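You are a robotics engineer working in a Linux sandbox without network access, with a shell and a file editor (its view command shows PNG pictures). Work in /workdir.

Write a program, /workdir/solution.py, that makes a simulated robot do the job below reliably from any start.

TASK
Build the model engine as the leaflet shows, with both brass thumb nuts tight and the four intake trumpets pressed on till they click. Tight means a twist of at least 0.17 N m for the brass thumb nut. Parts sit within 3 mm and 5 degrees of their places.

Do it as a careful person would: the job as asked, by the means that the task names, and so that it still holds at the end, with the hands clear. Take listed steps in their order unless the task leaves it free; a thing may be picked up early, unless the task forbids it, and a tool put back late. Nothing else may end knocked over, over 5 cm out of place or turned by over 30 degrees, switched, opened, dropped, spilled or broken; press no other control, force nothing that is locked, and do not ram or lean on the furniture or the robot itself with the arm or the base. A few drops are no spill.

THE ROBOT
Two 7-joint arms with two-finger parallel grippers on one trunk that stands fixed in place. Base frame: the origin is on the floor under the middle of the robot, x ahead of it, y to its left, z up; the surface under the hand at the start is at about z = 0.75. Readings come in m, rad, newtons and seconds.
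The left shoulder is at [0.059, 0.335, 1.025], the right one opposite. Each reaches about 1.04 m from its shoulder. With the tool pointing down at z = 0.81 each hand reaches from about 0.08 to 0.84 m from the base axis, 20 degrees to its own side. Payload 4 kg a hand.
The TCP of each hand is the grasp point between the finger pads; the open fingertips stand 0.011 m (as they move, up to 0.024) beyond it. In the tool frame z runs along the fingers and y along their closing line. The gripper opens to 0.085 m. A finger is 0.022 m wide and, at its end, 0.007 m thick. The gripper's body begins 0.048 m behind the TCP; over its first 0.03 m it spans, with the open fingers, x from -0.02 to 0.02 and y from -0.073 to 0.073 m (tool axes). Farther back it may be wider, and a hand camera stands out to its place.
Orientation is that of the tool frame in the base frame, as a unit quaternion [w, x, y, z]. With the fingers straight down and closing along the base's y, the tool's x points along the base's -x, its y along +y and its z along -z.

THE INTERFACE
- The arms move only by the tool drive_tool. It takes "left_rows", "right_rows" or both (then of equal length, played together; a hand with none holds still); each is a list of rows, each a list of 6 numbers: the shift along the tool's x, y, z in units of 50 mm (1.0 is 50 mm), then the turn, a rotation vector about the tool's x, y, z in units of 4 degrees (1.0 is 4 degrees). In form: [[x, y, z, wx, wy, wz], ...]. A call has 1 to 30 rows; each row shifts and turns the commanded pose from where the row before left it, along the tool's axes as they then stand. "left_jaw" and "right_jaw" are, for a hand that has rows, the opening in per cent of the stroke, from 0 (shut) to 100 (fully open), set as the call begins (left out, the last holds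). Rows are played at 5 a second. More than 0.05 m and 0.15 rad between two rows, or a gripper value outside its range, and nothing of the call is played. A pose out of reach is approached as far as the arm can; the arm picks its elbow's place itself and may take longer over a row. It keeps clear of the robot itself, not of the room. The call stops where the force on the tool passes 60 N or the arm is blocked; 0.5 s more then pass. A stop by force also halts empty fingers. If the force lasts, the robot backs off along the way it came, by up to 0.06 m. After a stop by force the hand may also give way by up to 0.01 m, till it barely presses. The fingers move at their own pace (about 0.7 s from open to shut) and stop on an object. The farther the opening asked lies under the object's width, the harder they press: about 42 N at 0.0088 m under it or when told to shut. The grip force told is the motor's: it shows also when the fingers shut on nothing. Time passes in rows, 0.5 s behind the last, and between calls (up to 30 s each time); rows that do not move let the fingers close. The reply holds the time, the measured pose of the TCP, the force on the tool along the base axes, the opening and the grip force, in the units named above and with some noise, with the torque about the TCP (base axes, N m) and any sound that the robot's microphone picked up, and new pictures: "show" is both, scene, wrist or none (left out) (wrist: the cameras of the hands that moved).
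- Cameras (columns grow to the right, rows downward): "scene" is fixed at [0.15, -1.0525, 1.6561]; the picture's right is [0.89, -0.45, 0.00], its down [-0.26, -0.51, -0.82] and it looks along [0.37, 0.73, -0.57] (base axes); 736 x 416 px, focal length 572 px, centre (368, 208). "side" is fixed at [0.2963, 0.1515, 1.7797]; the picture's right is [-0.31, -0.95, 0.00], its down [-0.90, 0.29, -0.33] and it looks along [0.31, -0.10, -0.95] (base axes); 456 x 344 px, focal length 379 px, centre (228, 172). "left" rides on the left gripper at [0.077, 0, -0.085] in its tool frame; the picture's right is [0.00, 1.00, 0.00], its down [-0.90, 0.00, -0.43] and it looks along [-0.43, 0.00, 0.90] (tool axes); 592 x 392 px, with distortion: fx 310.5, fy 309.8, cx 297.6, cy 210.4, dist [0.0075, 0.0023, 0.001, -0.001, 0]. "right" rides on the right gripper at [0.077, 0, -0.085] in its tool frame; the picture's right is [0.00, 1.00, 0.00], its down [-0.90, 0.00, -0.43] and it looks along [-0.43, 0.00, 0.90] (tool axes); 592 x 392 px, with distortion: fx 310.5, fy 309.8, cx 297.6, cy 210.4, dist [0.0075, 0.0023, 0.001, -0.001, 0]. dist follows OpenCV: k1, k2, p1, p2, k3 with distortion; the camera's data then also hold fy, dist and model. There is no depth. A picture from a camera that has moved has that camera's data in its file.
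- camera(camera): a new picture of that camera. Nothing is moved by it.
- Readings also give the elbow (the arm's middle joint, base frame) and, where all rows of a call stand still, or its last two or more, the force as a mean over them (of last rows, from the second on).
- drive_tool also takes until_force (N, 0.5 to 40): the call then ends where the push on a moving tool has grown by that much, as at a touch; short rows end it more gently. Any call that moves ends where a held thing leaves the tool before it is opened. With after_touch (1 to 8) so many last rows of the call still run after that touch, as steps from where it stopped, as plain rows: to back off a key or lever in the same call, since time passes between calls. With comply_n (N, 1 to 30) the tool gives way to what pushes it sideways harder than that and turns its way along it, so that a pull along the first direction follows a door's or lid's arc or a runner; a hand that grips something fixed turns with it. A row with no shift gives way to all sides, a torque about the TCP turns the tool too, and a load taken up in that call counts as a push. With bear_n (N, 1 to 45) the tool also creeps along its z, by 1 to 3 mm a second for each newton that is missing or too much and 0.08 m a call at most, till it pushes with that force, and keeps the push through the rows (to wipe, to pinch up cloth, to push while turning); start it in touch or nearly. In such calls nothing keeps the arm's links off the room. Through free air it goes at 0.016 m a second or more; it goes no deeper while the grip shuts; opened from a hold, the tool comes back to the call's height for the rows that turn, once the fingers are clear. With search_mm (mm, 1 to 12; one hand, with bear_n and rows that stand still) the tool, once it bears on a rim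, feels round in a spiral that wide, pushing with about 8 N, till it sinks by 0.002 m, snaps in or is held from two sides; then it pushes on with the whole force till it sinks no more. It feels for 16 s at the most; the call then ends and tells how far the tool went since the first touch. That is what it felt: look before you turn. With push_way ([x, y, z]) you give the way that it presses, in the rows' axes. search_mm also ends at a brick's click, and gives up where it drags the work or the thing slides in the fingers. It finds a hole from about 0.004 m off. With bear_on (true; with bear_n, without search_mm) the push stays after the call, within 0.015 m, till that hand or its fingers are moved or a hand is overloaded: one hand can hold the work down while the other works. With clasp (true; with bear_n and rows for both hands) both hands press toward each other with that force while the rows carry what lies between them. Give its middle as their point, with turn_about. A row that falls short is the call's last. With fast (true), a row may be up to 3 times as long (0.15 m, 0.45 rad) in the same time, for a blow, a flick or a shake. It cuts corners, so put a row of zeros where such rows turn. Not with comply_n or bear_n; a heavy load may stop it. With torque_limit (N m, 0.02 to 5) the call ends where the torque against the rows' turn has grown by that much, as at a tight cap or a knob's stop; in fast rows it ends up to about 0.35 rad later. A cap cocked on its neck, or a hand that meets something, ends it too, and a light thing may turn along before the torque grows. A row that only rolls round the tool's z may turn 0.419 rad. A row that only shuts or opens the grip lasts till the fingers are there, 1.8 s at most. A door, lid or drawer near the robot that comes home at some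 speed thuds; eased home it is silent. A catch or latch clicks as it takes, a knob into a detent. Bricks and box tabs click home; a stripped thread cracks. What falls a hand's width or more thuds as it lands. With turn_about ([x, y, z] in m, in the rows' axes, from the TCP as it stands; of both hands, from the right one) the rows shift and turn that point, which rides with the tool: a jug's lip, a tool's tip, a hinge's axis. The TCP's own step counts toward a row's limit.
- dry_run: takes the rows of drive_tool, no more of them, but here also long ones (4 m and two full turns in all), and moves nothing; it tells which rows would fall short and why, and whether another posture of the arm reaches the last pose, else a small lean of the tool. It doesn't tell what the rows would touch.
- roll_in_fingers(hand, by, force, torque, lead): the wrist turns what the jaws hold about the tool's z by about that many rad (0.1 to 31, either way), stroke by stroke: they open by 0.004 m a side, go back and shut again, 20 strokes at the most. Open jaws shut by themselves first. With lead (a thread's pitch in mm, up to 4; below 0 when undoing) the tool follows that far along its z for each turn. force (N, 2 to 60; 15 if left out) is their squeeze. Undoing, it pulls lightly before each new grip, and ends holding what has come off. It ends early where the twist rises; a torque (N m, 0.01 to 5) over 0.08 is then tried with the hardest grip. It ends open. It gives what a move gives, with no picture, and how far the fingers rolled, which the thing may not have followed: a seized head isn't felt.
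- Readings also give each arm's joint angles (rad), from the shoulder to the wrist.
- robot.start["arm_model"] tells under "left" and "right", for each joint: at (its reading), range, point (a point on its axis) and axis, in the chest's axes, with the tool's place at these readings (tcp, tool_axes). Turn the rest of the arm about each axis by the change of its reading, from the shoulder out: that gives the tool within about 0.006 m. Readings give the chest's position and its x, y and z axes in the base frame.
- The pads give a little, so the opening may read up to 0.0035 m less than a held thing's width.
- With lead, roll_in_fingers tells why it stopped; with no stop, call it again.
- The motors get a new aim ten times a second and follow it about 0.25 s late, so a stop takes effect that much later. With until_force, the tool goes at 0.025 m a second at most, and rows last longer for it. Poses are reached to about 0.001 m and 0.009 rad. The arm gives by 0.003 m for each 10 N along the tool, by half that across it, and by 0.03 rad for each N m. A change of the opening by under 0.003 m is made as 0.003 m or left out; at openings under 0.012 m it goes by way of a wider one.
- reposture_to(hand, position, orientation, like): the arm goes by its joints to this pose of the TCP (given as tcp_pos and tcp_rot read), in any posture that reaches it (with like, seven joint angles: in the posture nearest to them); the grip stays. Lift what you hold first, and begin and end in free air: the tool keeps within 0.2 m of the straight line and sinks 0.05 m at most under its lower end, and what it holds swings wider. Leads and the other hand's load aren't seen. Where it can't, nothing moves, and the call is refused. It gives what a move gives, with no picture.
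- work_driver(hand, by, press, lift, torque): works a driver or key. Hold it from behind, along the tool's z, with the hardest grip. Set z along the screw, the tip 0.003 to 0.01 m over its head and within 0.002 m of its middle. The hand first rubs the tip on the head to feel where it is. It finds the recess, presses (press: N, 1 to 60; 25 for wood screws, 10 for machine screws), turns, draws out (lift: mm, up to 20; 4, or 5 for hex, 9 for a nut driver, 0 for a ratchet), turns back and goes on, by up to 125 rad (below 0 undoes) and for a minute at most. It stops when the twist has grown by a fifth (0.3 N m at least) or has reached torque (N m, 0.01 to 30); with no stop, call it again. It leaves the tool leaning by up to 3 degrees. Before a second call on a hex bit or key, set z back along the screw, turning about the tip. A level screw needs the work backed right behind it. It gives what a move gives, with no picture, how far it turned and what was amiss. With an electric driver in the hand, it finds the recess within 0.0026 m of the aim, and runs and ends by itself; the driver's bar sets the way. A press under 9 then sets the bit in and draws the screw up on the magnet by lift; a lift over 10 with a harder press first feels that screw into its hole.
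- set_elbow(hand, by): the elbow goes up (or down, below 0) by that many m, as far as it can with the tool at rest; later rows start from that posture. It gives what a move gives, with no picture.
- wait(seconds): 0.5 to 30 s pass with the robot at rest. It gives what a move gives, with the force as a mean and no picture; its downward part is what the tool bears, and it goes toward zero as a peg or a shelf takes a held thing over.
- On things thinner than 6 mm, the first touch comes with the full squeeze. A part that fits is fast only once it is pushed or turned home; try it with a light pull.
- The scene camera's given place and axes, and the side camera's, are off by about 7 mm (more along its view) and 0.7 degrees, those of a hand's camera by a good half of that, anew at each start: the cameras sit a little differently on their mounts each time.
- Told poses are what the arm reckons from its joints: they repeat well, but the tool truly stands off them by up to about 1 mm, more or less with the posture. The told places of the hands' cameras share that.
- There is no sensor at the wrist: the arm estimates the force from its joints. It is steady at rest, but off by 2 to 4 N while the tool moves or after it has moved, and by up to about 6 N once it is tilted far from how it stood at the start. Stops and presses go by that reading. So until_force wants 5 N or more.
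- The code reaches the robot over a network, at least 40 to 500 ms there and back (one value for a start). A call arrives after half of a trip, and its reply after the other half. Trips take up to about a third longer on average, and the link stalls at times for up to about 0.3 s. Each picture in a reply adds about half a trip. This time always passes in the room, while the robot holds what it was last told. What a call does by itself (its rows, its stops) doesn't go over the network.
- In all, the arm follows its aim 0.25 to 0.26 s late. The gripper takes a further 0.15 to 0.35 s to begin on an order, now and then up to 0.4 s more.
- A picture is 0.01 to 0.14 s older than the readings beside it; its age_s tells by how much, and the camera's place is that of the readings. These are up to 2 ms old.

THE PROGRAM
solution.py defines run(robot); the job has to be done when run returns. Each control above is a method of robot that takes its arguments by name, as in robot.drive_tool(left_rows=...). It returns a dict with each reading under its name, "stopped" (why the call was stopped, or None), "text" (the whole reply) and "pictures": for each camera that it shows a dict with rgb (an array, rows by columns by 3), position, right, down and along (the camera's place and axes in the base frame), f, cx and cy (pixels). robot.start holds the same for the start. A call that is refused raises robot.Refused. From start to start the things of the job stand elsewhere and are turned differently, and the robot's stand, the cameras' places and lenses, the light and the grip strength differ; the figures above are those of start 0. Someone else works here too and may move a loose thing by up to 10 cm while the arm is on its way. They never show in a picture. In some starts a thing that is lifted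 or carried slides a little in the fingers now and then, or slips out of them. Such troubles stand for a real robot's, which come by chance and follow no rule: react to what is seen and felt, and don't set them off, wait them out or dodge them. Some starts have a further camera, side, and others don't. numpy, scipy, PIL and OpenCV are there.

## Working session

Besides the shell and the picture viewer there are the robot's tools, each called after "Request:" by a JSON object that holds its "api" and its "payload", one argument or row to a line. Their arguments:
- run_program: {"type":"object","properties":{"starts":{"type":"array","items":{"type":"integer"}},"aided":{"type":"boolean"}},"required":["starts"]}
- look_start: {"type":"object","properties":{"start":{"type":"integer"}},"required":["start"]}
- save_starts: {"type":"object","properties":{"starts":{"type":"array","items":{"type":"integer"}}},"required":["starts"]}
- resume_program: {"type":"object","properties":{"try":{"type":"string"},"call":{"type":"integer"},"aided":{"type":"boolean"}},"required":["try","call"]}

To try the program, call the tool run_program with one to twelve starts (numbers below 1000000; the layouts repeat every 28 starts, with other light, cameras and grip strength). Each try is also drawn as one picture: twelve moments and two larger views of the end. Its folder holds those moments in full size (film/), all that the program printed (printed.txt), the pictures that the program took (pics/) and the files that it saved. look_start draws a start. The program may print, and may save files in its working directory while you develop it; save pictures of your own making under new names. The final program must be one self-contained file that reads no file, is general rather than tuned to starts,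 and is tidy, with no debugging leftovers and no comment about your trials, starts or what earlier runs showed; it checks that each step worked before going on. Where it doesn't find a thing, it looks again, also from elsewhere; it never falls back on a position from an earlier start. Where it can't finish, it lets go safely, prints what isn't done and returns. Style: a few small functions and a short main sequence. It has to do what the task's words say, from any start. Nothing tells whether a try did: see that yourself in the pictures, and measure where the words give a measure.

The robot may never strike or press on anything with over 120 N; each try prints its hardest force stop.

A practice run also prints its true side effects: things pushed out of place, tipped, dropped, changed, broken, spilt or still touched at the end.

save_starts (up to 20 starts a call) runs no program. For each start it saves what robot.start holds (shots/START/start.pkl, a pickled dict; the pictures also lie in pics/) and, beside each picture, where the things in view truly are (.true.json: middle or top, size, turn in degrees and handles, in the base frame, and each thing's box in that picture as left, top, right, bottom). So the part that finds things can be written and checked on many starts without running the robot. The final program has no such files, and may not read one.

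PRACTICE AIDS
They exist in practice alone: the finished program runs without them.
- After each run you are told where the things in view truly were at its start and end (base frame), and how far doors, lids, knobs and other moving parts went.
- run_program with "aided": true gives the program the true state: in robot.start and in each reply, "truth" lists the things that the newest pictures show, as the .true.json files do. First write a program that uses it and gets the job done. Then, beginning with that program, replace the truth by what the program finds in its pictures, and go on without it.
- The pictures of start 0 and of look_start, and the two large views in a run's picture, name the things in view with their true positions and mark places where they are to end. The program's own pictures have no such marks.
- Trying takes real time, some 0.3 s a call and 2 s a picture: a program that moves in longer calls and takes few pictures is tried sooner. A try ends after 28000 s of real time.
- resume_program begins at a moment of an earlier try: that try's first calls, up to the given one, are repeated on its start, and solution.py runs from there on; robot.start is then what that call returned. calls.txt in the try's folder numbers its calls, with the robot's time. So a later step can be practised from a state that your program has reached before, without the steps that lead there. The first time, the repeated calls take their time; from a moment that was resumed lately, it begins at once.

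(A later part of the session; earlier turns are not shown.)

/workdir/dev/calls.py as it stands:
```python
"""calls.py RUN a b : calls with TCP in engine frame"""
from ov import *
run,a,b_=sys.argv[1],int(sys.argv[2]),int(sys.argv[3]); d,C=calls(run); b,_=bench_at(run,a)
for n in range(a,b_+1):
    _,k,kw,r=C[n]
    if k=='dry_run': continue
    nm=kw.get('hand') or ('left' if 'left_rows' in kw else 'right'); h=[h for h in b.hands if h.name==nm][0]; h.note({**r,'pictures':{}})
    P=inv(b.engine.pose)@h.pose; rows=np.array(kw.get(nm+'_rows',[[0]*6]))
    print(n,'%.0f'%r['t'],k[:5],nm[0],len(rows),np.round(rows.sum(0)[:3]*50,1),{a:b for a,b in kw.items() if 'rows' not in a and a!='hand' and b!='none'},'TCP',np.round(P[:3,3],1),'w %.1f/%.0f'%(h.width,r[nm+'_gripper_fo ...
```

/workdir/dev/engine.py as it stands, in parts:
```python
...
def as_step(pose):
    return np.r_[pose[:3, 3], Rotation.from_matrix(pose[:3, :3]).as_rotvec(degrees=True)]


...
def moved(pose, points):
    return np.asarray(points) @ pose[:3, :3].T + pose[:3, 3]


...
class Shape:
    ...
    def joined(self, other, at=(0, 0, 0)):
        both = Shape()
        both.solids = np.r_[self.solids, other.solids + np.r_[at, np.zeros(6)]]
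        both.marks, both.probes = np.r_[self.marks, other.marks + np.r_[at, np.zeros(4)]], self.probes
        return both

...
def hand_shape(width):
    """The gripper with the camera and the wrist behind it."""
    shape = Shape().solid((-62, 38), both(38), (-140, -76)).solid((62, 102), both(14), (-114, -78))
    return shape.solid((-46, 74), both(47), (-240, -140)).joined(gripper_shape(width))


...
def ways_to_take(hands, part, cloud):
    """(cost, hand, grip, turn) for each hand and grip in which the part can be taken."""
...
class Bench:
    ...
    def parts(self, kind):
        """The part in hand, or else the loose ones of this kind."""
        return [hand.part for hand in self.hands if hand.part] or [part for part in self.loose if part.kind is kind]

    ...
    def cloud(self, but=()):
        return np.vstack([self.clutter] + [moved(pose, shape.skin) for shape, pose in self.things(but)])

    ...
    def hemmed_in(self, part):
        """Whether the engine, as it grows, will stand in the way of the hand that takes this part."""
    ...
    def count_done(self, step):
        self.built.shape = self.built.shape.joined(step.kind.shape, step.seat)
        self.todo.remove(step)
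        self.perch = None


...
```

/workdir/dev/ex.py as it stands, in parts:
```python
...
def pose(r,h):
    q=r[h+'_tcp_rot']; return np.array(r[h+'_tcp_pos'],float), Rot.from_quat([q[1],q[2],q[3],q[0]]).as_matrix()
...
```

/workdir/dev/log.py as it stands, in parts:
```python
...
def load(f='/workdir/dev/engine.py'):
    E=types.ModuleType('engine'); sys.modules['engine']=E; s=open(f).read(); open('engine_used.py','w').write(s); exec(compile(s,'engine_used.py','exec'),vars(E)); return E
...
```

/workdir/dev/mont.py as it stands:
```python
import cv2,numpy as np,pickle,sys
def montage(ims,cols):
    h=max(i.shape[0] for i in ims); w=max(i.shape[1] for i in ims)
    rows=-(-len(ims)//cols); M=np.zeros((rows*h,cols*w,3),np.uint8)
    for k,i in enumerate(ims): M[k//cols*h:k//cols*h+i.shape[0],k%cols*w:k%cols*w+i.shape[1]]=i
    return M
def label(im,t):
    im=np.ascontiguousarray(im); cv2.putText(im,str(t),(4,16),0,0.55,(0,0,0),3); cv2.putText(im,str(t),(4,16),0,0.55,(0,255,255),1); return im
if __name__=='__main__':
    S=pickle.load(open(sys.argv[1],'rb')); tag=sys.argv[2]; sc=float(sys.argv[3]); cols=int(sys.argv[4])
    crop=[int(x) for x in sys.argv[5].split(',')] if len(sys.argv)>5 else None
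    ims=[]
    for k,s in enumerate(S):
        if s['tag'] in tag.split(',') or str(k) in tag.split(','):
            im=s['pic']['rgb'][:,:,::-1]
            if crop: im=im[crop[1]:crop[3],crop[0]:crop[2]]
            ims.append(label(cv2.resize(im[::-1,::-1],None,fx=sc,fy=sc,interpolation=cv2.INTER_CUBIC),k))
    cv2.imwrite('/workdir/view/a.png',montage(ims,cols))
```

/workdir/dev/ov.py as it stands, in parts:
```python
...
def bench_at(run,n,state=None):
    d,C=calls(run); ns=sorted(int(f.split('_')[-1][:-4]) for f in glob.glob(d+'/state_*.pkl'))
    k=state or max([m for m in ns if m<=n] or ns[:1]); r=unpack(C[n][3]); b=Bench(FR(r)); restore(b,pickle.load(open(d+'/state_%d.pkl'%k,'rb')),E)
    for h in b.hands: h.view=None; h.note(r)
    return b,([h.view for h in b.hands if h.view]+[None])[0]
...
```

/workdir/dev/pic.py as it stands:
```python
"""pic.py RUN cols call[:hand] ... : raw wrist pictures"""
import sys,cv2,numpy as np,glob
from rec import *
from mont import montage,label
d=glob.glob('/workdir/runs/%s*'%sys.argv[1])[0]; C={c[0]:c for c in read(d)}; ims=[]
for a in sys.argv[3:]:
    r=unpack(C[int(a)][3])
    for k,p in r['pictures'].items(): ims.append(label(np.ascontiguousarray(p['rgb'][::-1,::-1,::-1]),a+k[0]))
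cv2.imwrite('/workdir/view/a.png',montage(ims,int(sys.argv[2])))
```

```bash
cd /workdir/dev; python calls.py 030_start43 16 28 | cut -c1-220; python pic.py 030_start43 2 12 28; sed -n '/PLAN camshaft/,$p' ../runs/030_start48/log.txt | cut -c1-170 | head -70
```

```text
16 67 drive r 1 [ 0. -0.  0.] {'right_jaw': 13.481828839390387} TCP [203.9 -39.8  41.8] w 23.5/23 F [-1.  2.  0.] Tz -0.05  
17 69 drive r 3 [ -0.4  -0.  -55. ] {} TCP [185.2 -35.2  93.5] w 23.5/24 F [-2.  1. -2.] Tz 0.00  
18 73 drive r 20 [ 117.3  -60.8 -118.2] {'show': 'wrist'} TCP [  1.7   0.1 185.6] w 11.9/0 F [-1.  1.  2.] Tz 0.01 stopped in row 20 (right hand) ['heard: thud']
19 74 drive l 1 [-0. -0.  0.] {} TCP [-96.8 506.3 280.6] w 17.3/0 F [-0. -0.  1.] Tz 0.11  
20 75 drive r 1 [ -0.2   0.4 -44.2] {} TCP [  1.4   0.2 230.1] w 11.6/0 F [-0.  2. -0.] Tz -0.06  
21 78 drive l 14 [  90.4 -128.    55.5] {'show': 'wrist', 'left_jaw': 99.64830011723329, 'right_jaw': 99.64830011723329} TCP [-59.4 337.  225.1] w 85.3/0 F [-1.  1.  0.] Tz 0.06  
22 80 drive l 7 [  -0.8 -260.2    0.7] {'show': 'wrist', 'left_jaw': 19.929660023446658, 'right_jaw': 19.929660023446658} TCP [-61.6  76.6 223.4] w 17.3/0 F [ 0.  0. -0.] Tz 0.10  
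23 82 drive l 4 [-130.4    0.5   -1.7] {'show': 'wrist', 'left_jaw': 99.64830011723329, 'right_jaw': 99.64830011723329} TCP [ 68.9  76.  225.7] w 85.3/0 F [-1. -0. -0.] Tz 0.07  
24 84 drive l 4 [-119.4   -0.9    8.8] {'show': 'wrist', 'left_jaw': 55.09964830011724, 'right_jaw': 55.09964830011724} TCP [189.7  75.1 225.8] w 47.3/0 F [-2.  0. -0.] Tz -0.07  
25 86 drive l 7 [  0.6 259.1   0.5] {'show': 'wrist', 'left_jaw': 99.64830011723329, 'right_jaw': 99.64830011723329} TCP [191.1 334.7 224.6] w 85.3/0 F [-2. -0.  0.] Tz 0.01  
26 88 drive l 4 [118.4  -0.4 -17.5] {'show': 'wrist', 'left_jaw': 19.929660023446658, 'right_jaw': 19.929660023446658} TCP [ 71.5 334.8 225.5] w 17.3/0 F [-2.  1. -0.] Tz 0.11  
27 121 drive l 15 [ 13.6 216.7 -54.4] {} TCP [-98.4 505.7 278.7] w 17.3/0 F [ 0.  1. -0.] Tz 0.02  
28 124 drive r 8 [ 68.3 124.4  96.6] {'right_jaw': 42.790152403282534, 'show': 'wrist'} TCP [ -0.    0.5 128.1] w 36.7/0 F [0. 2. 2.] Tz -0.03  
 141  275 PLAN camshaft r cost 35 from [641.9 -117.2 5.7] tilt 10 -> seat tilt 10 1.5s J56 [25.4 65.1]
 142  281   spot 18/18/6/6/11/11/13/13 m 60 [-0.1 1.2 0.1 0.0 0.0 -0.1]
 144  285   lower left 12.6  F [-0.2 1.0 1.8] STOP
 144  285    !! take the hand met something on its way to the camshaft [] [60.8]
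 144  285 PRINT Trouble: the hand met something on its way to the camshaft
 153  304 LOCATE 27s engine [508.9 -142.5 3.8] {'cover': 1, 'shaft': 1, 'b nut': 2, 'umpet': 4, ' rest': 1}
 155  336 PLAN camshaft r cost 36 from [641.6 -117.3 5.7] tilt 10 -> seat tilt 10 1.7s J56 [22.9 78.3]
 157  347   spot 5/5/7/7/7/7/14/14 m 66 [1.5 0.5 0.0 -0.0 -0.0 0.0]
 159  351   lower left 12.8  F [-0.9 0.9 0.6] STOP
 159  351    !! take the hand met something on its way to the camshaft [] [66.8]
 159  351 PRINT Trouble: the hand met something on its way to the camshaft
 177  388 LOCATE 46s engine [508.7 -142.7 3.9] {'cover': 1, 'shaft': 1, 'b nut': 2, 'umpet': 4, ' rest': 1}
 179  421 PLAN camshaft r cost 37 from [641.4 -117.5 5.6] tilt 0 -> stage0 [460.0 40.0] tilt 0 1.7s J56 [12.4 75.7]
 180  424   spot 24/24/10/10/12/12/9/9 m 57 [0.1 0.8 0.0 0.0 0.0 -0.2]
 182  428   lower left 3.3  F [-0.1 -0.7 6.3] 
 185  431    TEXT: stopped in row 3 (right hand): the held thing left the tool; the commanded pose is now the measured one | 
 185  431    !! take the camshaft slipped out of the fingers [] [57.0]
 185  431 PRINT Trouble: the camshaft slipped out of the fingers
 202  465 LOCATE 46s engine [508.7 -142.7 3.9] {'cover': 1, 'shaft': 1, 'b nut': 2, 'umpet': 4, ' rest': 1}
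 204  498 PLAN camshaft r cost 38 from [636.0 -118.5 5.8] tilt 0 -> stage0 [460.0 40.0] tilt 0 1.7s J56 [9.0 75.5]
 206  508   spot 0/0/3/3/6/6/9/9 m 56 [1.4 0.4 0.0 -0.0 -0.0 0.8]
 208  513   lower left 3.0  F [0.2 -0.9 5.0] 
 212  517    TEXT: stopped in row 3 (right hand): the held thing left the tool; the commanded pose is now the measured one | 
 212  517    !! take the camshaft slipped out of the fingers [] [56.6]
 212  517 PRINT Trouble: the camshaft slipped out of the fingers
 238  571 LOCATE 68s engine [508.9 -142.6 3.9] {'cover': 1, 'b nut': 2, 'shaft': 1, 'umpet': 4, ' rest': 1}
 240  604 PLAN camshaft r cost 45 from [625.9 -121.2 5.4] tilt 10 -> seat tilt 10 1.8s J56 [1.6 65.9]
 241  608   spot 5/5/5/5/13/13/3/3 m 41 [0.0 0.9 0.0 0.0 0.0 -0.6]
 245  612    TEXT: stopped in row 1 (right hand): the arm was blocked (hand on something outside); the commanded pose is now the measured o | stops so far: 1
 246  614    TEXT: stopped in row 4 (right hand): the force on the tool changed by as much as was asked; the commanded pose now lies on the | stops so far: 1
 246  614   lower left 29.6  F [3.1 0.6 -0.9] STOP
 246  614    !! take the hand met something on its way to the camshaft [] [41.1]
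 246  614 PRINT Trouble: the hand met something on its way to the camshaft
 247  615    TEXT: None | stops so far: 1
 248  617    TEXT: None | stops so far: 1
 249  618    TEXT: None | stops so far: 1
 250  621    TEXT: None | stops so far: 1
 251  624    TEXT: None | stops so far: 1
 252  626    TEXT: None | stops so far: 1
 253  628    TEXT: None | stops so far: 1
 254  630    TEXT: None | stops so far: 1
 255  632    TEXT: None | stops so far: 1
 256  633    TEXT: None | stops so far: 1
 257  634    TEXT: None | stops so far: 1
 258  636    TEXT: None | stops so far: 1
 259  639    TEXT: None | stops so far: 1
 260  641    TEXT: None | stops so far: 1
 261  643    TEXT: None | stops so far: 1
 262  645    TEXT: None | stops so far: 1
 263  647    TEXT: None | stops so far: 1
 264  648    TEXT: None | stops so far: 1
 265  649    TEXT: None | stops so far: 1
 266  652    TEXT: None | stops so far: 1
 267  654    TEXT: None | stops so far: 1
 268  656    TEXT: None | stops so far: 1
 269  658    TEXT: None | stops so far: 1
 270  660    TEXT: None | stops so far: 1
 271  662    TEXT: None | stops so far: 1
 271  662 LOCATE 71s engine [507.1 -143.1 3.9] {'cover': 1, 'b nut': 2, 'shaft': 1, 'umpet': 4, ' rest': 1}
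 272  696    TEXT: None | stops so far: 1
 273  696 PLAN camshaft r cost 45 from [625.7 -121.3 5.5] tilt 10 -> seat tilt 10 2.0s J56 [1.1 65.8]
 274  702    TEXT: None | stops so far: 1
 275  705    TEXT: None | stops so far: 1
 275  705   spot 9/9/7/7/12/12/4/4 m 54 [1.6 -0.1 0.0 0.0 -0.0 -0.0]
 276  707    TEXT: None | stops so far: 1
 277  708    TEXT: None | stops so far: 1
 278  708    TEXT: None | stops so far: 1
 279  709    TEXT: None | stops so far: 1
 280  710    TEXT: stopped in row 3 (right hand): the force on the tool changed by as much as was asked; the commanded pose now lies on the | stops so far: 1
 280  710   lower left 38.9  F [0.6 0.5 -2.1] STOP
```

View /workdir/view/a.png

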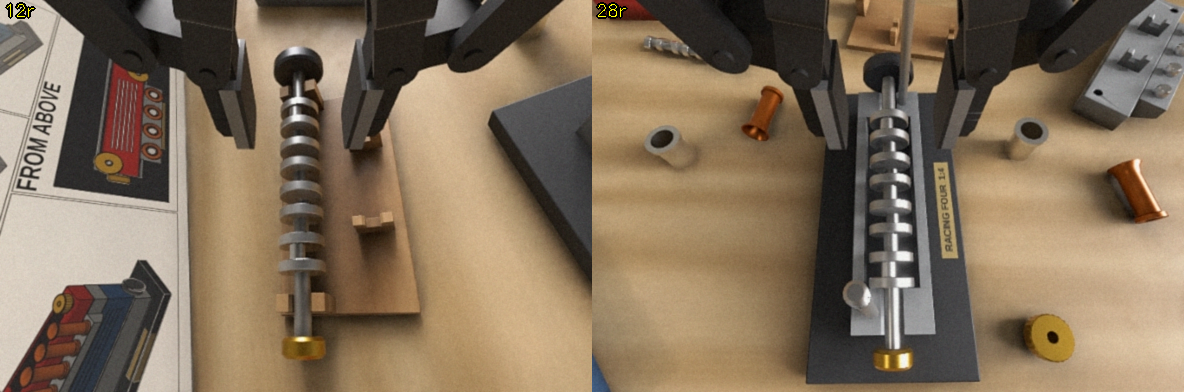

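```bash
cd /workdir; grep -l "slipped" runs/*/log.txt | while read f; do grep -H "PRINT.*slipped" $f | cut -c6-110; done; ls runs | grep -v "^00" | tr '\n' ' '; cd dev; python calls.py 030_start42 412 418 | cut -c1-220;  python calls.py 030_start42 256 261 | cut -c1-220; grep -B6 "PRINT.*trumpet slipped" ../runs/030_start42/log.txt | cut -c1-170
```

```text
022_start37/log.txt: 259  674 PRINT Trouble: the thumb nut slipped out of the fingers
023_start35/log.txt: 124  234 PRINT Trouble: the cylinder head slipped out of the fingers
030_start29/log.txt: 129  247 PRINT Trouble: the cylinder head slipped out of the fingers
030_start32/log.txt: 140  267 PRINT Trouble: the camshaft slipped out of the fingers
030_start32/log.txt: 230  643 PRINT Trouble: the thumb nut slipped out of the fingers
030_start42/log.txt: 261  850 PRINT Trouble: the intake trumpet slipped out of the fingers
030_start42/log.txt: 418 1132 PRINT Trouble: the intake trumpet slipped out of the fingers
030_start43/log.txt:  18   73 PRINT Trouble: the crankshaft slipped out of the fingers
030_start48/log.txt: 185  431 PRINT Trouble: the camshaft slipped out of the fingers
030_start48/log.txt: 212  517 PRINT Trouble: the camshaft slipped out of the fingers
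010_start0 011_start0 012_start0 013_start0 014_start0 015_start1 015_start2 015_start3 015_start4 016_start2 017_start2 018_start3 019_start3 020_start3 021_start3 022_start30 022_start31 022_start37 022_start39 023_start33 023_start34 023_start35 023_start36 023_start41 023_start45 023_start50 023_start51 024_start31 024_start45 024_start48 024_start50 025_start50 026_start50 027_start50 028_start50 029_start50 030_start28 030_start29 030_start32 030_start38 030_start40 030_start42 030_start43 030_start48 412 1124 drive r 5 [-24.8   0.1  25.1] {'until_force': 12} TCP [ -10.9 -171.5   27.7] w 27.3/0 F [ 0.  1. -0.] Tz 0.17  
413 1124 drive r 1 [ 1.6 -0.  -1.7] {} TCP [ -10.4 -171.5   29.8] w 27.3/0 F [-1.  1. -1.] Tz -0.09  
414 1125 drive r 1 [-1.7  0.4  1.7] {} TCP [ -11.  -170.5   27.4] w 27.3/0 F [ 0.  0. -0.] Tz -0.16  
415 1126 drive r 1 [-0.1 -0.7  0. ] {} TCP [ -10.4 -171.5   27.8] w 27.3/0 F [ 0.  1. -0.] Tz 0.05  
416 1127 drive r 1 [0. 0. 0.] {'right_jaw': 2.579132473622508} TCP [ -10.1 -171.5   27.6] w 14.1/22 F [ 0.  1. -0.] Tz 0.09  
417 1128 drive r 3 [ 38.8  -0.  -39. ] {} TCP [ -10.1 -172.    82.4] w 14.1/22 F [ 0.  1. -1.] Tz 0.11  
418 1132 drive r 22 [ 33.9 -81.   -1.8] {'show': 'wrist'} TCP [ 173.6 -146.5  231.4] w 2.7/0 F [ 1. -1.  2.] Tz -0.09 stopped in row 16 (right hand) 
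256 844 drive l 1 [1.  0.4 0.6] {} TCP [ 309.8 -109.1   28.5] w 27.3/0 F [-1.  0.  0.] Tz -0.04  
257 845 drive l 1 [-0.7  0.5  0.1] {} TCP [ 308.3 -108.1   28.6] w 27.3/0 F [-0.  1. -0.] Tz -0.11  
258 846 drive l 1 [-0.1 -1.2 -0.2] {} TCP [ 310.1 -108.4   28.6] w 27.3/0 F [-0.  2. -0.] Tz -0.25  
259 847 drive l 1 [0. 0. 0.] {'left_jaw': 2.579132473622508} TCP [ 310.1 -108.5   28.5] w 14.1/22 F [-0.  2. -0.] Tz -0.25  
260 848 drive l 3 [-31.7   0.  -44.9] {} TCP [ 309.7 -108.4   84.3] w 14.1/22 F [-1.  2. -2.] Tz -0.37  
261 850 drive l 25 [-386.6  368.8 -247.3] {'show': 'wrist'} TCP [ 309.3 -107.8  194.2] w 2.7/0 F [-1.  2. -1.] Tz -0.15 stopped in row 4 (left hand):  ['heard: thud']
 249  829   eng 64 [0.0 0.3 -0.2 -0.1]
 249  829   SEATED 0.1 thumb nut 59/59/24 [0.1 0.2 0.1 -0.2 -0.2 -0.0]
 251  834 PLAN intake trumpet l cost 25 from [516.0 -294.3 9.2] tilt 35 -> stage0 [460.0 200.0] tilt 52 1.0s J56 [9.6 72.8]
 252  839   spot 78/78/31/31/40/40/23/23 m 18 [0.0 0.4 1.8 0.2 -0.0 -0.0]
 260  848   took w 14.1
 261  850    TEXT: stopped in row 4 (left hand): the held thing left the tool; the commanded pose is now the measured one | heard: thud
 261  850 PRINT Trouble: the intake trumpet slipped out of the fingers
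--
 403 1106   held 9/7/4/46/29/5/42/17 [0.1 -0.1 0.5 -0.3 -0.0 0.1] w 42.0
 405 1109   lower left 2.6 [-37.3 -185.1 9.4] F [-0.2 -0.5 1.4] STOP
 409 1116 PLAN intake trumpet r cost 25 from [409.5 58.2 9.2] tilt 45 -> stage0 [460.0 -200.0] tilt 43 0.6s J56 [3.5 71.9]
 410 1120   spot 38/38/13/13/63/63/19/19 m 13 [-0.1 0.1 -0.2 1.2 0.7 -0.1]
 417 1128   took w 14.1
 418 1132    TEXT: stopped in row 16 (right hand): the held thing left the tool; the commanded pose is now the measured one | 
 418 1132 PRINT Trouble: the intake trumpet slipped out of the fingers
```

```bash
cd /workdir/dev; sed -n 1,22p ../runs/030_start48/log.txt | cut -c1-150; python calls.py 030_start48 180 185 | cut -c1-200; python pic.py 030_start48 2 142 180 206 241; grep -B4 "fingers did not find" ../runs/030_start28/log.txt ../runs/030_start42/log.txt | cut -c20-190;  grep -B5 "PRINT.*slipped" ../runs/030_start32/log.txt ../runs/030_start29/log.txt | cut -c20-190
```

```text
   9   23 LOCATE 33s engine [509.5 -142.6 3.9] {'block': 1, 'cover': 1, ' head': 1, 'shaft': 2, 'b nut': 2, 'umpet': 4, 'liner': 4, ' rest': 1}
  11   57 PLAN crankshaft r cost 9 from [710.2 -82.0 24.1] tilt 10 -> seat tilt 0 0.6s J56 [17.4 77.1]
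  12   61   spot 42/42/16/16/50/50/27/27 m 45 [-0.1 -1.3 0.1 0.0 0.0 -0.0]
  20   71   took w 23.9
  21   76   held 11/31/24/27/48/23/27/42 [0.2 0.1 -0.2 0.0 -0.2 0.0] w 23.9
  21   76   eng 74 [-0.6 0.3 -0.2 -0.3]
  22   81   lower left -0.3 [0.5 0.1 63.4] F [0.6 -0.4 -1.3] 
  23   82   held 12/33/24/33/21/25/20/40 [0.3 -0.2 -0.3 0.0 0.2 -0.2] w 23.9
  23   82   eng 74 [0.0 0.2 -0.1 0.1]
  25   84   lower left 0.1 [-0.1 -0.3 50.8] F [0.8 0.1 -1.6] 
  27   87   eng 75 [0.3 0.1 -0.1 0.0]
  27   87   SEATED 0.3 crankshaft 47/48/25 [-0.1 0.0 1.0 0.0 0.4 -0.0]
  28   87 PLAN cylinder block r cost 3 from [469.8 114.5 -0.1] tilt 0 -> seat tilt 0 0.8s J56 [20.4 56.0]
  29   92   spot 58/58/47/47/79/79/57/57 m 45 [0.3 0.6 -0.1 0.0 -0.0 0.2]
  34   98   took w 36.0
  35  104   held 41/67/17/45/55/31/35/59 [0.7 -0.1 -0.3 -0.1 1.0 0.2] w 36.0
  35  104   eng 45 [-1.1 0.6 0.2 0.1]
  37  106   lower left 1.1 [0.6 0.1 145.1] F [3.2 -1.5 -1.4] 
  38  107   held 40/72/22/48/61/33/31/66 [0.2 -0.0 -0.1 -0.0 0.2 -0.0] w 36.0
  38  107   eng 47 [-0.1 -0.0 -0.0 -0.0]
  43  115   lower left 4.3 [0.6 0.5 45.0] F [0.5 -3.0 7.6] 
  46  119   eng 71 [0.6 -0.2 -0.3 0.0]
180 424 drive r 15 [-147.3   78.1  145.3] {'right_jaw': 29.308323563892145, 'show': 'wrist'} TCP [137.3  55.7  80.3] w 25.2/0 F [ 2. -0.  0.] Tz 0.03  
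181 426 drive r 1 [ 0.7  0.3 19.5] {} TCP [138.4  56.1  60.7] w 25.2/0 F [0. 1. 0.] Tz 0.12  
182 428 drive r 5 [ 0.3 -0.1 34.9] {'until_force': 12} TCP [139.6  56.3  29.1] w 25.6/0 F [-0. -1.  6.] Tz 0.11  
183 429 drive r 1 [-0.   0.  -2.8] {} TCP [138.2  56.3  29.4] w 25.2/0 F [1. 1. 3.] Tz 0.04  
184 430 drive r 1 [-0. -0.  0.] {'right_jaw': 0.0} TCP [139.2  56.4  29.9] w 10.8/31 F [1. 1. 2.] Tz -0.11  
185 431 drive r 3 [ -0.4  -0.  -55. ] {} TCP [138.3  55.8  71.3] w 0.0/22 F [0. 1. 1.] Tz 0.04 stopped in row 3 (right hand): 
/log.txt- 128  249   eng 69 [0.0 -0.2 -0.1 0.1]
/log.txt- 128  249   SEATED 0.1 cylinder head 59/59/59 [0.1 -0.1 0.3 0.0 0.3 -0.2]
/log.txt- 129  249 PLAN camshaft r cost 5 from [752.5 -394.1 10.9] tilt 10 -> seat tilt 0 0.1s J56 [21.7 72.7]
/log.txt- 130  252   spot 13/13/6/6/9/9/9/9 m 56 [-0.9 -1.6 -0.1 -0.0 -0.0 -1.5]
/log.txt: 134  259    !! take the fingers did not find the camshaft [] [56.4]
/log.txt: 134  259 PRINT Trouble: the fingers did not find the camshaft

/log.txt- 190  514   eng 65 [0.3 -0.0 0.3 -0.1]
/log.txt- 190  514   SEATED 0.2 thumb nut 67/68/27 [0.5 -0.4 -0.6 0.0 0.3 0.0]
/log.txt- 192  517 PLAN thumb nut r cost 24 from [836.0 -250.7 -0.1] tilt 20 -> stage0 [440.0 -200.0] tilt 20 0.3s J56 [4.2 72.3]
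/log.txt- 193  522   spot 4/4/3/3/73/73/4/4 m 0 [-0.1 0.6 0.0 -0.0 0.0 -0.6]
/log.txt: 197  528    !! take the fingers did not find the thumb nut [] [0.0]
/log.txt: 197  528 PRINT Trouble: the fingers did not find the thumb nut
/log.txt- 132  254   SEATED 0.2 cylinder head 60/60/53 [-0.2 0.5 -0.5 0.0 0.2 -0.0]
/log.txt- 133  254 PLAN camshaft r cost 5 from [715.1 -110.0 7.0] tilt 10 -> seat tilt 10 0.1s J56 [18.9 81.3]
/log.txt- 134  259   spot 7/7/0/0/4/4/0/0 m 45 [-0.9 0.0 -0.1 -0.0 -0.0 0.1]
/log.txt- 140  267    TEXT: stopped in row 3 (right hand): the held thing left the tool; the commanded pose is now the measured one | 
/log.txt- 140  267    !! take the camshaft slipped out of the fingers [] [45.4]
/log.txt: 140  267 PRINT Trouble: the camshaft slipped out of the fingers

/log.txt- 222  628   SEATED 0.2 thumb nut 66/66/27 [-0.3 0.1 0.8 -0.0 -0.1 -0.0]
/log.txt- 224  631 PLAN thumb nut r cost 24 from [814.8 -308.1 -0.0] tilt 20 -> stage0 [460.0 -200.0] tilt 20 0.3s J56 [1.2 72.0]
/log.txt- 225  636   spot 10/10/5/5/68/68/12/12 m 3 [-0.3 -0.4 -0.0 0.0 0.0 0.4]
/log.txt- 230  643    TEXT: stopped in row 3 (right hand): the held thing left the tool; the commanded pose is now the measured one | 
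/log.txt- 230  643    !! take the thumb nut slipped out of the fingers [] [4.0]
/log.txt: 230  643 PRINT Trouble: the thumb nut slipped out of the fingers

/log.txt- 121  235   SEATED 0.3 cylinder liner 75/75/72 [0.1 -0.1 -0.9 0.0 0.2 0.0]
/log.txt- 122  235 PLAN cylinder head l cost 5 from [522.9 -99.2 -0.1] tilt 0 -> seat tilt 0 0.1s J56 [18.9 66.2]
/log.txt- 123  239   spot 16/16/42/42/60/60/36/36 m 29 [-0.8 1.2 -0.1 -0.0 -0.0 -0.0]
/log.txt- 129  247    TEXT: stopped in row 3 (left hand): the held thing left the tool; the commanded pose is now the measured one | 
/log.txt- 129  247    !! take the cylinder head slipped out of the fingers [] [29.9]
/log.txt: 129  247 PRINT Trouble: the cylinder head slipped out of the fingers
```

View /workdir/view/a.png

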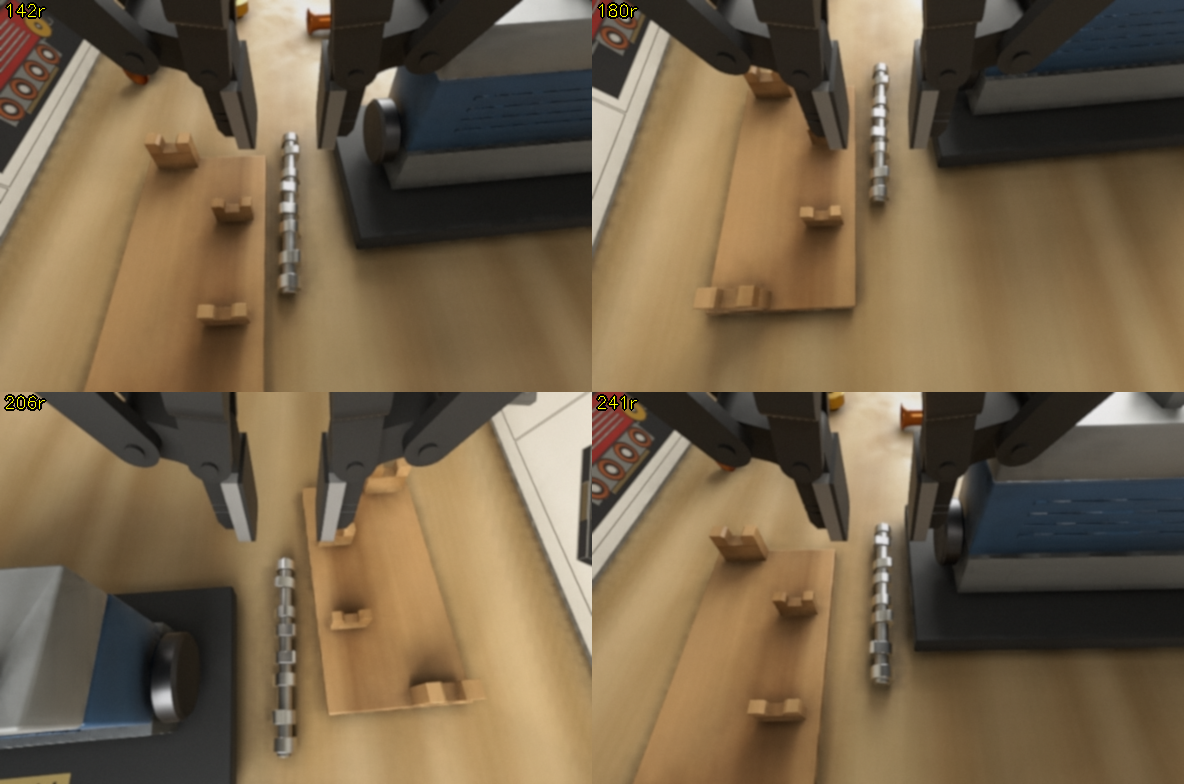

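```bash
cd /workdir/dev; python calls.py 030_start42 193 197 | cut -c1-170; python calls.py 030_start32 225 230 | cut -c1-170;  python calls.py 030_start32 135 140 | cut -c1-170; python calls.py 030_start28 131 134 | cut -c1-170; grep -A3 "LOCATE" ../runs/030_start42/log.txt | sed -n 6,9p | cut -c1-150; grep -A3 "LOCATE" ../runs/030_start32/log.txt | sed -n 6,14p | cut -c1-150; grep -A3 "LOCATE" ../runs/030_start28/log.txt | sed -n 6,9p | cut -c1-150
cat > t_hem.py <<'EOF'
from ov import *
b,v=bench_at('030_start48',27,27); b.count_done(STEPS[0]) if STEPS[0] in b.todo else 0
c=b.parts(CAMSHAFT)[0]; print(as_step(inv(b.engine.pose)@c.pose).round(1), as_step(inv([p for p in b.loose if p.kind is REST][0].pose)@c.pose).round(1))
grown=b.built.shape
for s in STEPS[1:7]: grown=grown.joined(s.kind.shape,s.seat)
for cl in (b.cloud([c]),np.r_[b.cloud([c]),moved(b.engine.pose,grown.skin)]):
    for cost,hand,grip,turn in sorted(ways_to_take(b.hands,c,cl),key=lambda w:w[0])[:5]:
        pick=c.pose@turn@inv(grip.held); pts=moved(inv(pick),cl); g=hand_shape(25).gap(pts)
        print('%.0f'%cost,hand.name,grip.final,pick[:3,2].round(2),'gap %.1f'%g.min(),pts[g.argmin()].round())
    print()
print(b.hemmed_in(c))
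EOF
python t_hem.py; python pic.py 030_start42 2 193; cp ../view/a.png /tmp/a1.png; python pic.py 030_start32 2 134 225;  python -c "
import cv2,numpy as np; a=cv2.imread('/tmp/a1.png'); b=cv2.imread('/workdir/view/a.png'); cv2.imwrite('/workdir/view/a.png',np.hstack([a[:,:592],b]))"
```

```text
193 522 drive r 17 [416.  137.2 282.3] {'right_jaw': 44.54865181711606, 'show': 'wrist'} TCP [268.8 234.   82.6] w 38.4/0 F [-1.  0.  0.] Tz -0.10  
194 523 drive r 1 [-7.2  2.2 19.2] {} TCP [271.6 234.1  62.4] w 38.4/0 F [-1. -1.  1.] Tz -0.04  
195 525 drive r 5 [-12.1  -0.   33.2] {'until_force': 12} TCP [271.5 234.7  27.5] w 38.4/0 F [-0. -1.  2.] Tz -0.12  
196 527 drive r 1 [0. 0. 0.] {'right_jaw': 15.240328253223916} TCP [271.4 234.7  27.6] w 12.4/0 F [ 0. -1.  2.] Tz -0.13  
197 528 drive r 1 [0. 0. 0.] {'right_jaw': 44.54865181711606} TCP [271.5 234.7  27.6] w 38.4/0 F [-0. -1.  2.] Tz -0.13  
225 636 drive r 19 [363.2  89.1 267. ] {'right_jaw': 44.54865181711606, 'show': 'wrist'} TCP [330.7 211.8  81.6] w 37.6/0 F [ 2. -3. -1.] Tz 0.17  
226 637 drive r 1 [-5.9 -0.2 15.9] {} TCP [330.2 211.8  66.2] w 37.6/0 F [ 2. -4. -0.] Tz 0.16  
227 639 drive r 5 [-12.5   0.   34.3] {'until_force': 12} TCP [329.6 211.2  28.5] w 37.6/0 F [ 0. -2.  0.] Tz 0.21  
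228 640 drive r 1 [ 1.1  0.8 -0.8] {} TCP [331.2 211.9  29.6] w 37.6/0 F [-0. -2. -0.] Tz 0.13  
229 642 drive r 1 [0. 0. 0.] {'right_jaw': 15.240328253223916} TCP [330.8 212.7  30. ] w 24.3/26 F [ 1. -3.  0.] Tz 0.09  
230 643 drive r 3 [ 18.8   0.  -51.7] {} TCP [331.6 212.6  85.1] w 12.8/0 F [-0. -3. -2.] Tz 0.10 stopped in row 3 (right hand): 
135 261 drive r 1 [-3.5  0.5 18.5] {} TCP [127.5 113.8  65.5] w 25.3/0 F [ 0. -4. -0.] Tz -0.03  
136 262 drive r 1 [-1.3  0.5  1.8] {} TCP [127.9 112.6  62.1] w 25.3/0 F [-0. -2. -0.] Tz 0.03  
137 264 drive r 5 [-5.8 -0.1 33.1] {'until_force': 12} TCP [128.  111.7  28.2] w 25.3/0 F [ 0. -2. -1.] Tz 0.14  
138 265 drive r 1 [ 1.1 -0.  -0.1] {} TCP [127.7 112.9  28.7] w 25.3/0 F [ 0. -1. -0.] Tz 0.10  
139 266 drive r 1 [0. 0. 0.] {'right_jaw': 0.0} TCP [127.7 112.8  28.5] w 10.9/26 F [ 0. -1. -1.] Tz 0.10  
140 267 drive r 3 [  9.5   0.  -54.2] {} TCP [128.6 113.   83.9] w 0.0/19 F [-0. -2. -1.] Tz -0.14 stopped in row 3 (right hand): 
131 254 drive r 1 [-0.6  1.7 19.4] {} TCP [308.  119.2  67.2] w 25.2/0 F [ 1.  0. -1.] Tz -0.01  
132 256 drive r 5 [-0.2 -0.3 35.4] {'until_force': 12} TCP [304.4 123.4  31.6] w 25.2/0 F [ 0.  0. -1.] Tz 0.08  
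133 258 drive r 1 [ 0. -0.  0.] {'right_jaw': 0.0} TCP [304.7 123.8  34.3] w 0.0/18 F [-1.  0.  2.] Tz -0.01  
134 259 drive r 1 [ 0. -0.  0.] {'right_jaw': 29.308323563892145} TCP [304.4 122.9  31.9] w 24.8/0 F [-1.  1. -0.] Tz 0.17  
 206  549 LOCATE 25s engine [595.3 19.8 -90.0] {'umpet': 4, 'b nut': 1, ' rest': 1}
 208  577 PLAN thumb nut r cost 25 from [894.8 -306.1 -0.0] tilt 30 -> stage0 [440.0 -200.0] tilt 30 0.2s J56 [26.6 79.2]
 210  585   spot 4/4/10/10/79/79/4/4 m 1 [0.7 1.2 0.0 -0.0 -0.0 -0.0]
 217  593   took w 25.2
 149  287 LOCATE 27s engine [596.2 19.2 -89.9] {'cover': 1, 'b nut': 2, 'umpet': 4, 'shaft': 1, ' rest': 1}
 151  318 PLAN camshaft r cost 6 from [708.2 -115.7 5.5] tilt 10 -> seat tilt 10 0.2s J56 [32.7 81.1]
 152  321   spot 14/14/12/12/12/12/9/9 m 44 [-0.4 0.1 -0.0 0.0 0.0 0.2]
 156  327   took w 11.2
--
 239  665 LOCATE 30s engine [596.1 19.2 -90.0] {'umpet': 4, 'b nut': 1, ' rest': 1}
 241  698 PLAN thumb nut r cost 24 from [815.2 -304.9 0.0] tilt 20 -> stage0 [380.0 -80.0] tilt 20 0.3s J56 [21.1 77.6]
 242  701   spot 4/4/15/15/69/69/4/4 m 2 [-0.8 0.1 -0.0 0.0 0.0 -0.0]
 246  707   took w 24.3
 143  276 LOCATE 25s engine [608.1 -100.5 -86.4] {'cover': 1, 'b nut': 2, 'umpet': 4, 'shaft': 1, ' rest': 1}
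 145  304 PLAN camshaft r cost 5 from [766.8 -381.5 11.5] tilt 13 -> seat tilt 10 0.1s J56 [32.0 80.8]
 147  314   spot 7/7/-2/-2/0/0/6/6 m 44 [-2.4 -2.6 -5.0 -0.0 1.9 -1.7]
 151  320   took w 10.9
[134.1  16.    6.   -0.    0.1  84. ] [ 35.2 -51.6   5.7  -0.1   0.  177.7]
16 right False [-0. -0. -1.] gap 4.1 [10. 14. 28.]
17 right False [-0. -0. -1.] gap 4.1 [-10. -14.  28.]
18 right False [ 0.01  0.34 -0.94] gap 2.1 [-11. -27.  11.]
18 left False [-0.01 -0.34 -0.94] gap 1.7 [-13. -19.   2.]
19 right False [ 0.01  0.34 -0.94] gap 2.1 [11. 27. 11.]

16 right False [-0. -0. -1.] gap 4.1 [10. 14. 28.]
17 right False [-0. -0. -1.] gap 4.1 [-10. -14.  28.]
18 right False [ 0.01  0.34 -0.94] gap 2.1 [-11. -27.  11.]
18 left False [-0.01 -0.34 -0.94] gap 1.7 [-13. -19.   2.]
19 right False [ 0.01  0.34 -0.94] gap 2.1 [11. 27. 11.]

False
```

```bash
cd /workdir/dev
python - <<'EOF'
import json,glob,collections,numpy as np
D=collections.defaultdict(list)
for k in range(28):
    seen=set()
    for f in glob.glob('/workdir/shots/%d/pics/*.true.json'%k):
        J=json.load(open(f)); J=J if isinstance(J,list) else J.get('things',J)
        for t in J:
            key=(t['name'],tuple(np.round(t['centre'],3)))
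            if key in seen: continue
            seen.add(key); D[t['name']].append(list(t['centre'])+list(t['size']))
for n,v in D.items():
    v=np.array(v)*1000; print('%-28s n%3d x %4.0f..%4.0f y %4.0f..%4.0f top %3.0f size'%(n,len(v),v[:,0].min(),v[:,0].max(),v[:,1].min(),v[:,1].max(),(v[:,2]+v[:,5]/2).max()-750),v[0,3:].round())
EOF
python calls.py 023_start35 122 124 | cut -c1-170; python calls.py 022_start37 256 259 | cut -c1-170
```

```text
engine crankcase             n 28 x  434.. 656 y -142.. 175 top 140 size [204.  96. 139.]
crankshaft                   n 28 x  702.. 787 y -178.. 125 top  44 size [177.  33.  33.]
cylinder block               n 28 x  415.. 633 y   35.. 391 top  40 size [156.  36.  40.]
cylinder liner               n112 x  372.. 850 y -225.. 462 top  28 size [23. 23. 28.]
cylinder head                n 28 x  368.. 728 y -402.. -98 top  34 size [156.  57.  33.]
camshaft                     n 28 x  391.. 777 y -395.. 273 top  26 size [102.  15.  15.]
cam cover                    n 28 x  448.. 814 y  -41.. 341 top  24 size [156.  34.  24.]
brass thumb nut              n 56 x  370.. 861 y -444..  55 top  14 size [24. 24. 15.]
intake trumpet               n112 x  401.. 885 y -423.. 256 top  42 size [22. 21. 42.]
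122 232 drive r 1 [0. 0. 0.] {'right_jaw': 52.75498241500586} TCP [308.8 121.7  22.2] w 56.7/32 F [-0. -0.  1.] Tz 0.15  
123 233 drive r 3 [  9.5  -0.  -54.2] {} TCP [309.  122.1  77.1] w 56.7/33 F [ 0. -1. -1.] Tz 0.15  
124 234 drive r 21 [  64.6 -317.6  -89.3] {'show': 'wrist'} TCP [306.5 121.3 227.6] w 44.8/0 F [-0. -1.  2.] Tz 0.33 stopped in row 5 (right hand): ['heard: thud']
256 669 roll_ l 1 [0 0 0] {'by': 20, 'lead': 1.0, 'torque': 0.3} TCP [-72.5  10.6 151.9] w 0.0/20 F [-0.  0. -1.] Tz -0.02 the grip shut on nothing 
257 671 roll_ l 1 [0 0 0] {'by': 20, 'lead': 1.0, 'torque': 0.3} TCP [-72.5  10.6 151.9] w 0.0/19 F [-0.  0. -1.] Tz 0.00 the jaws are shut, and hold no 
258 673 roll_ l 1 [0 0 0] {'by': 20, 'lead': 1.0, 'torque': 0.3} TCP [-72.5  10.6 151.9] w 0.0/19 F [-0.  0. -1.] Tz -0.01 the jaws are shut, and hold no 
259 674 drive l 2 [  0.2   0.  -37.7] {} TCP [-72.4  10.3 188.7] w 0.0/20 F [ 0.  1. -1.] Tz 0.01  
```

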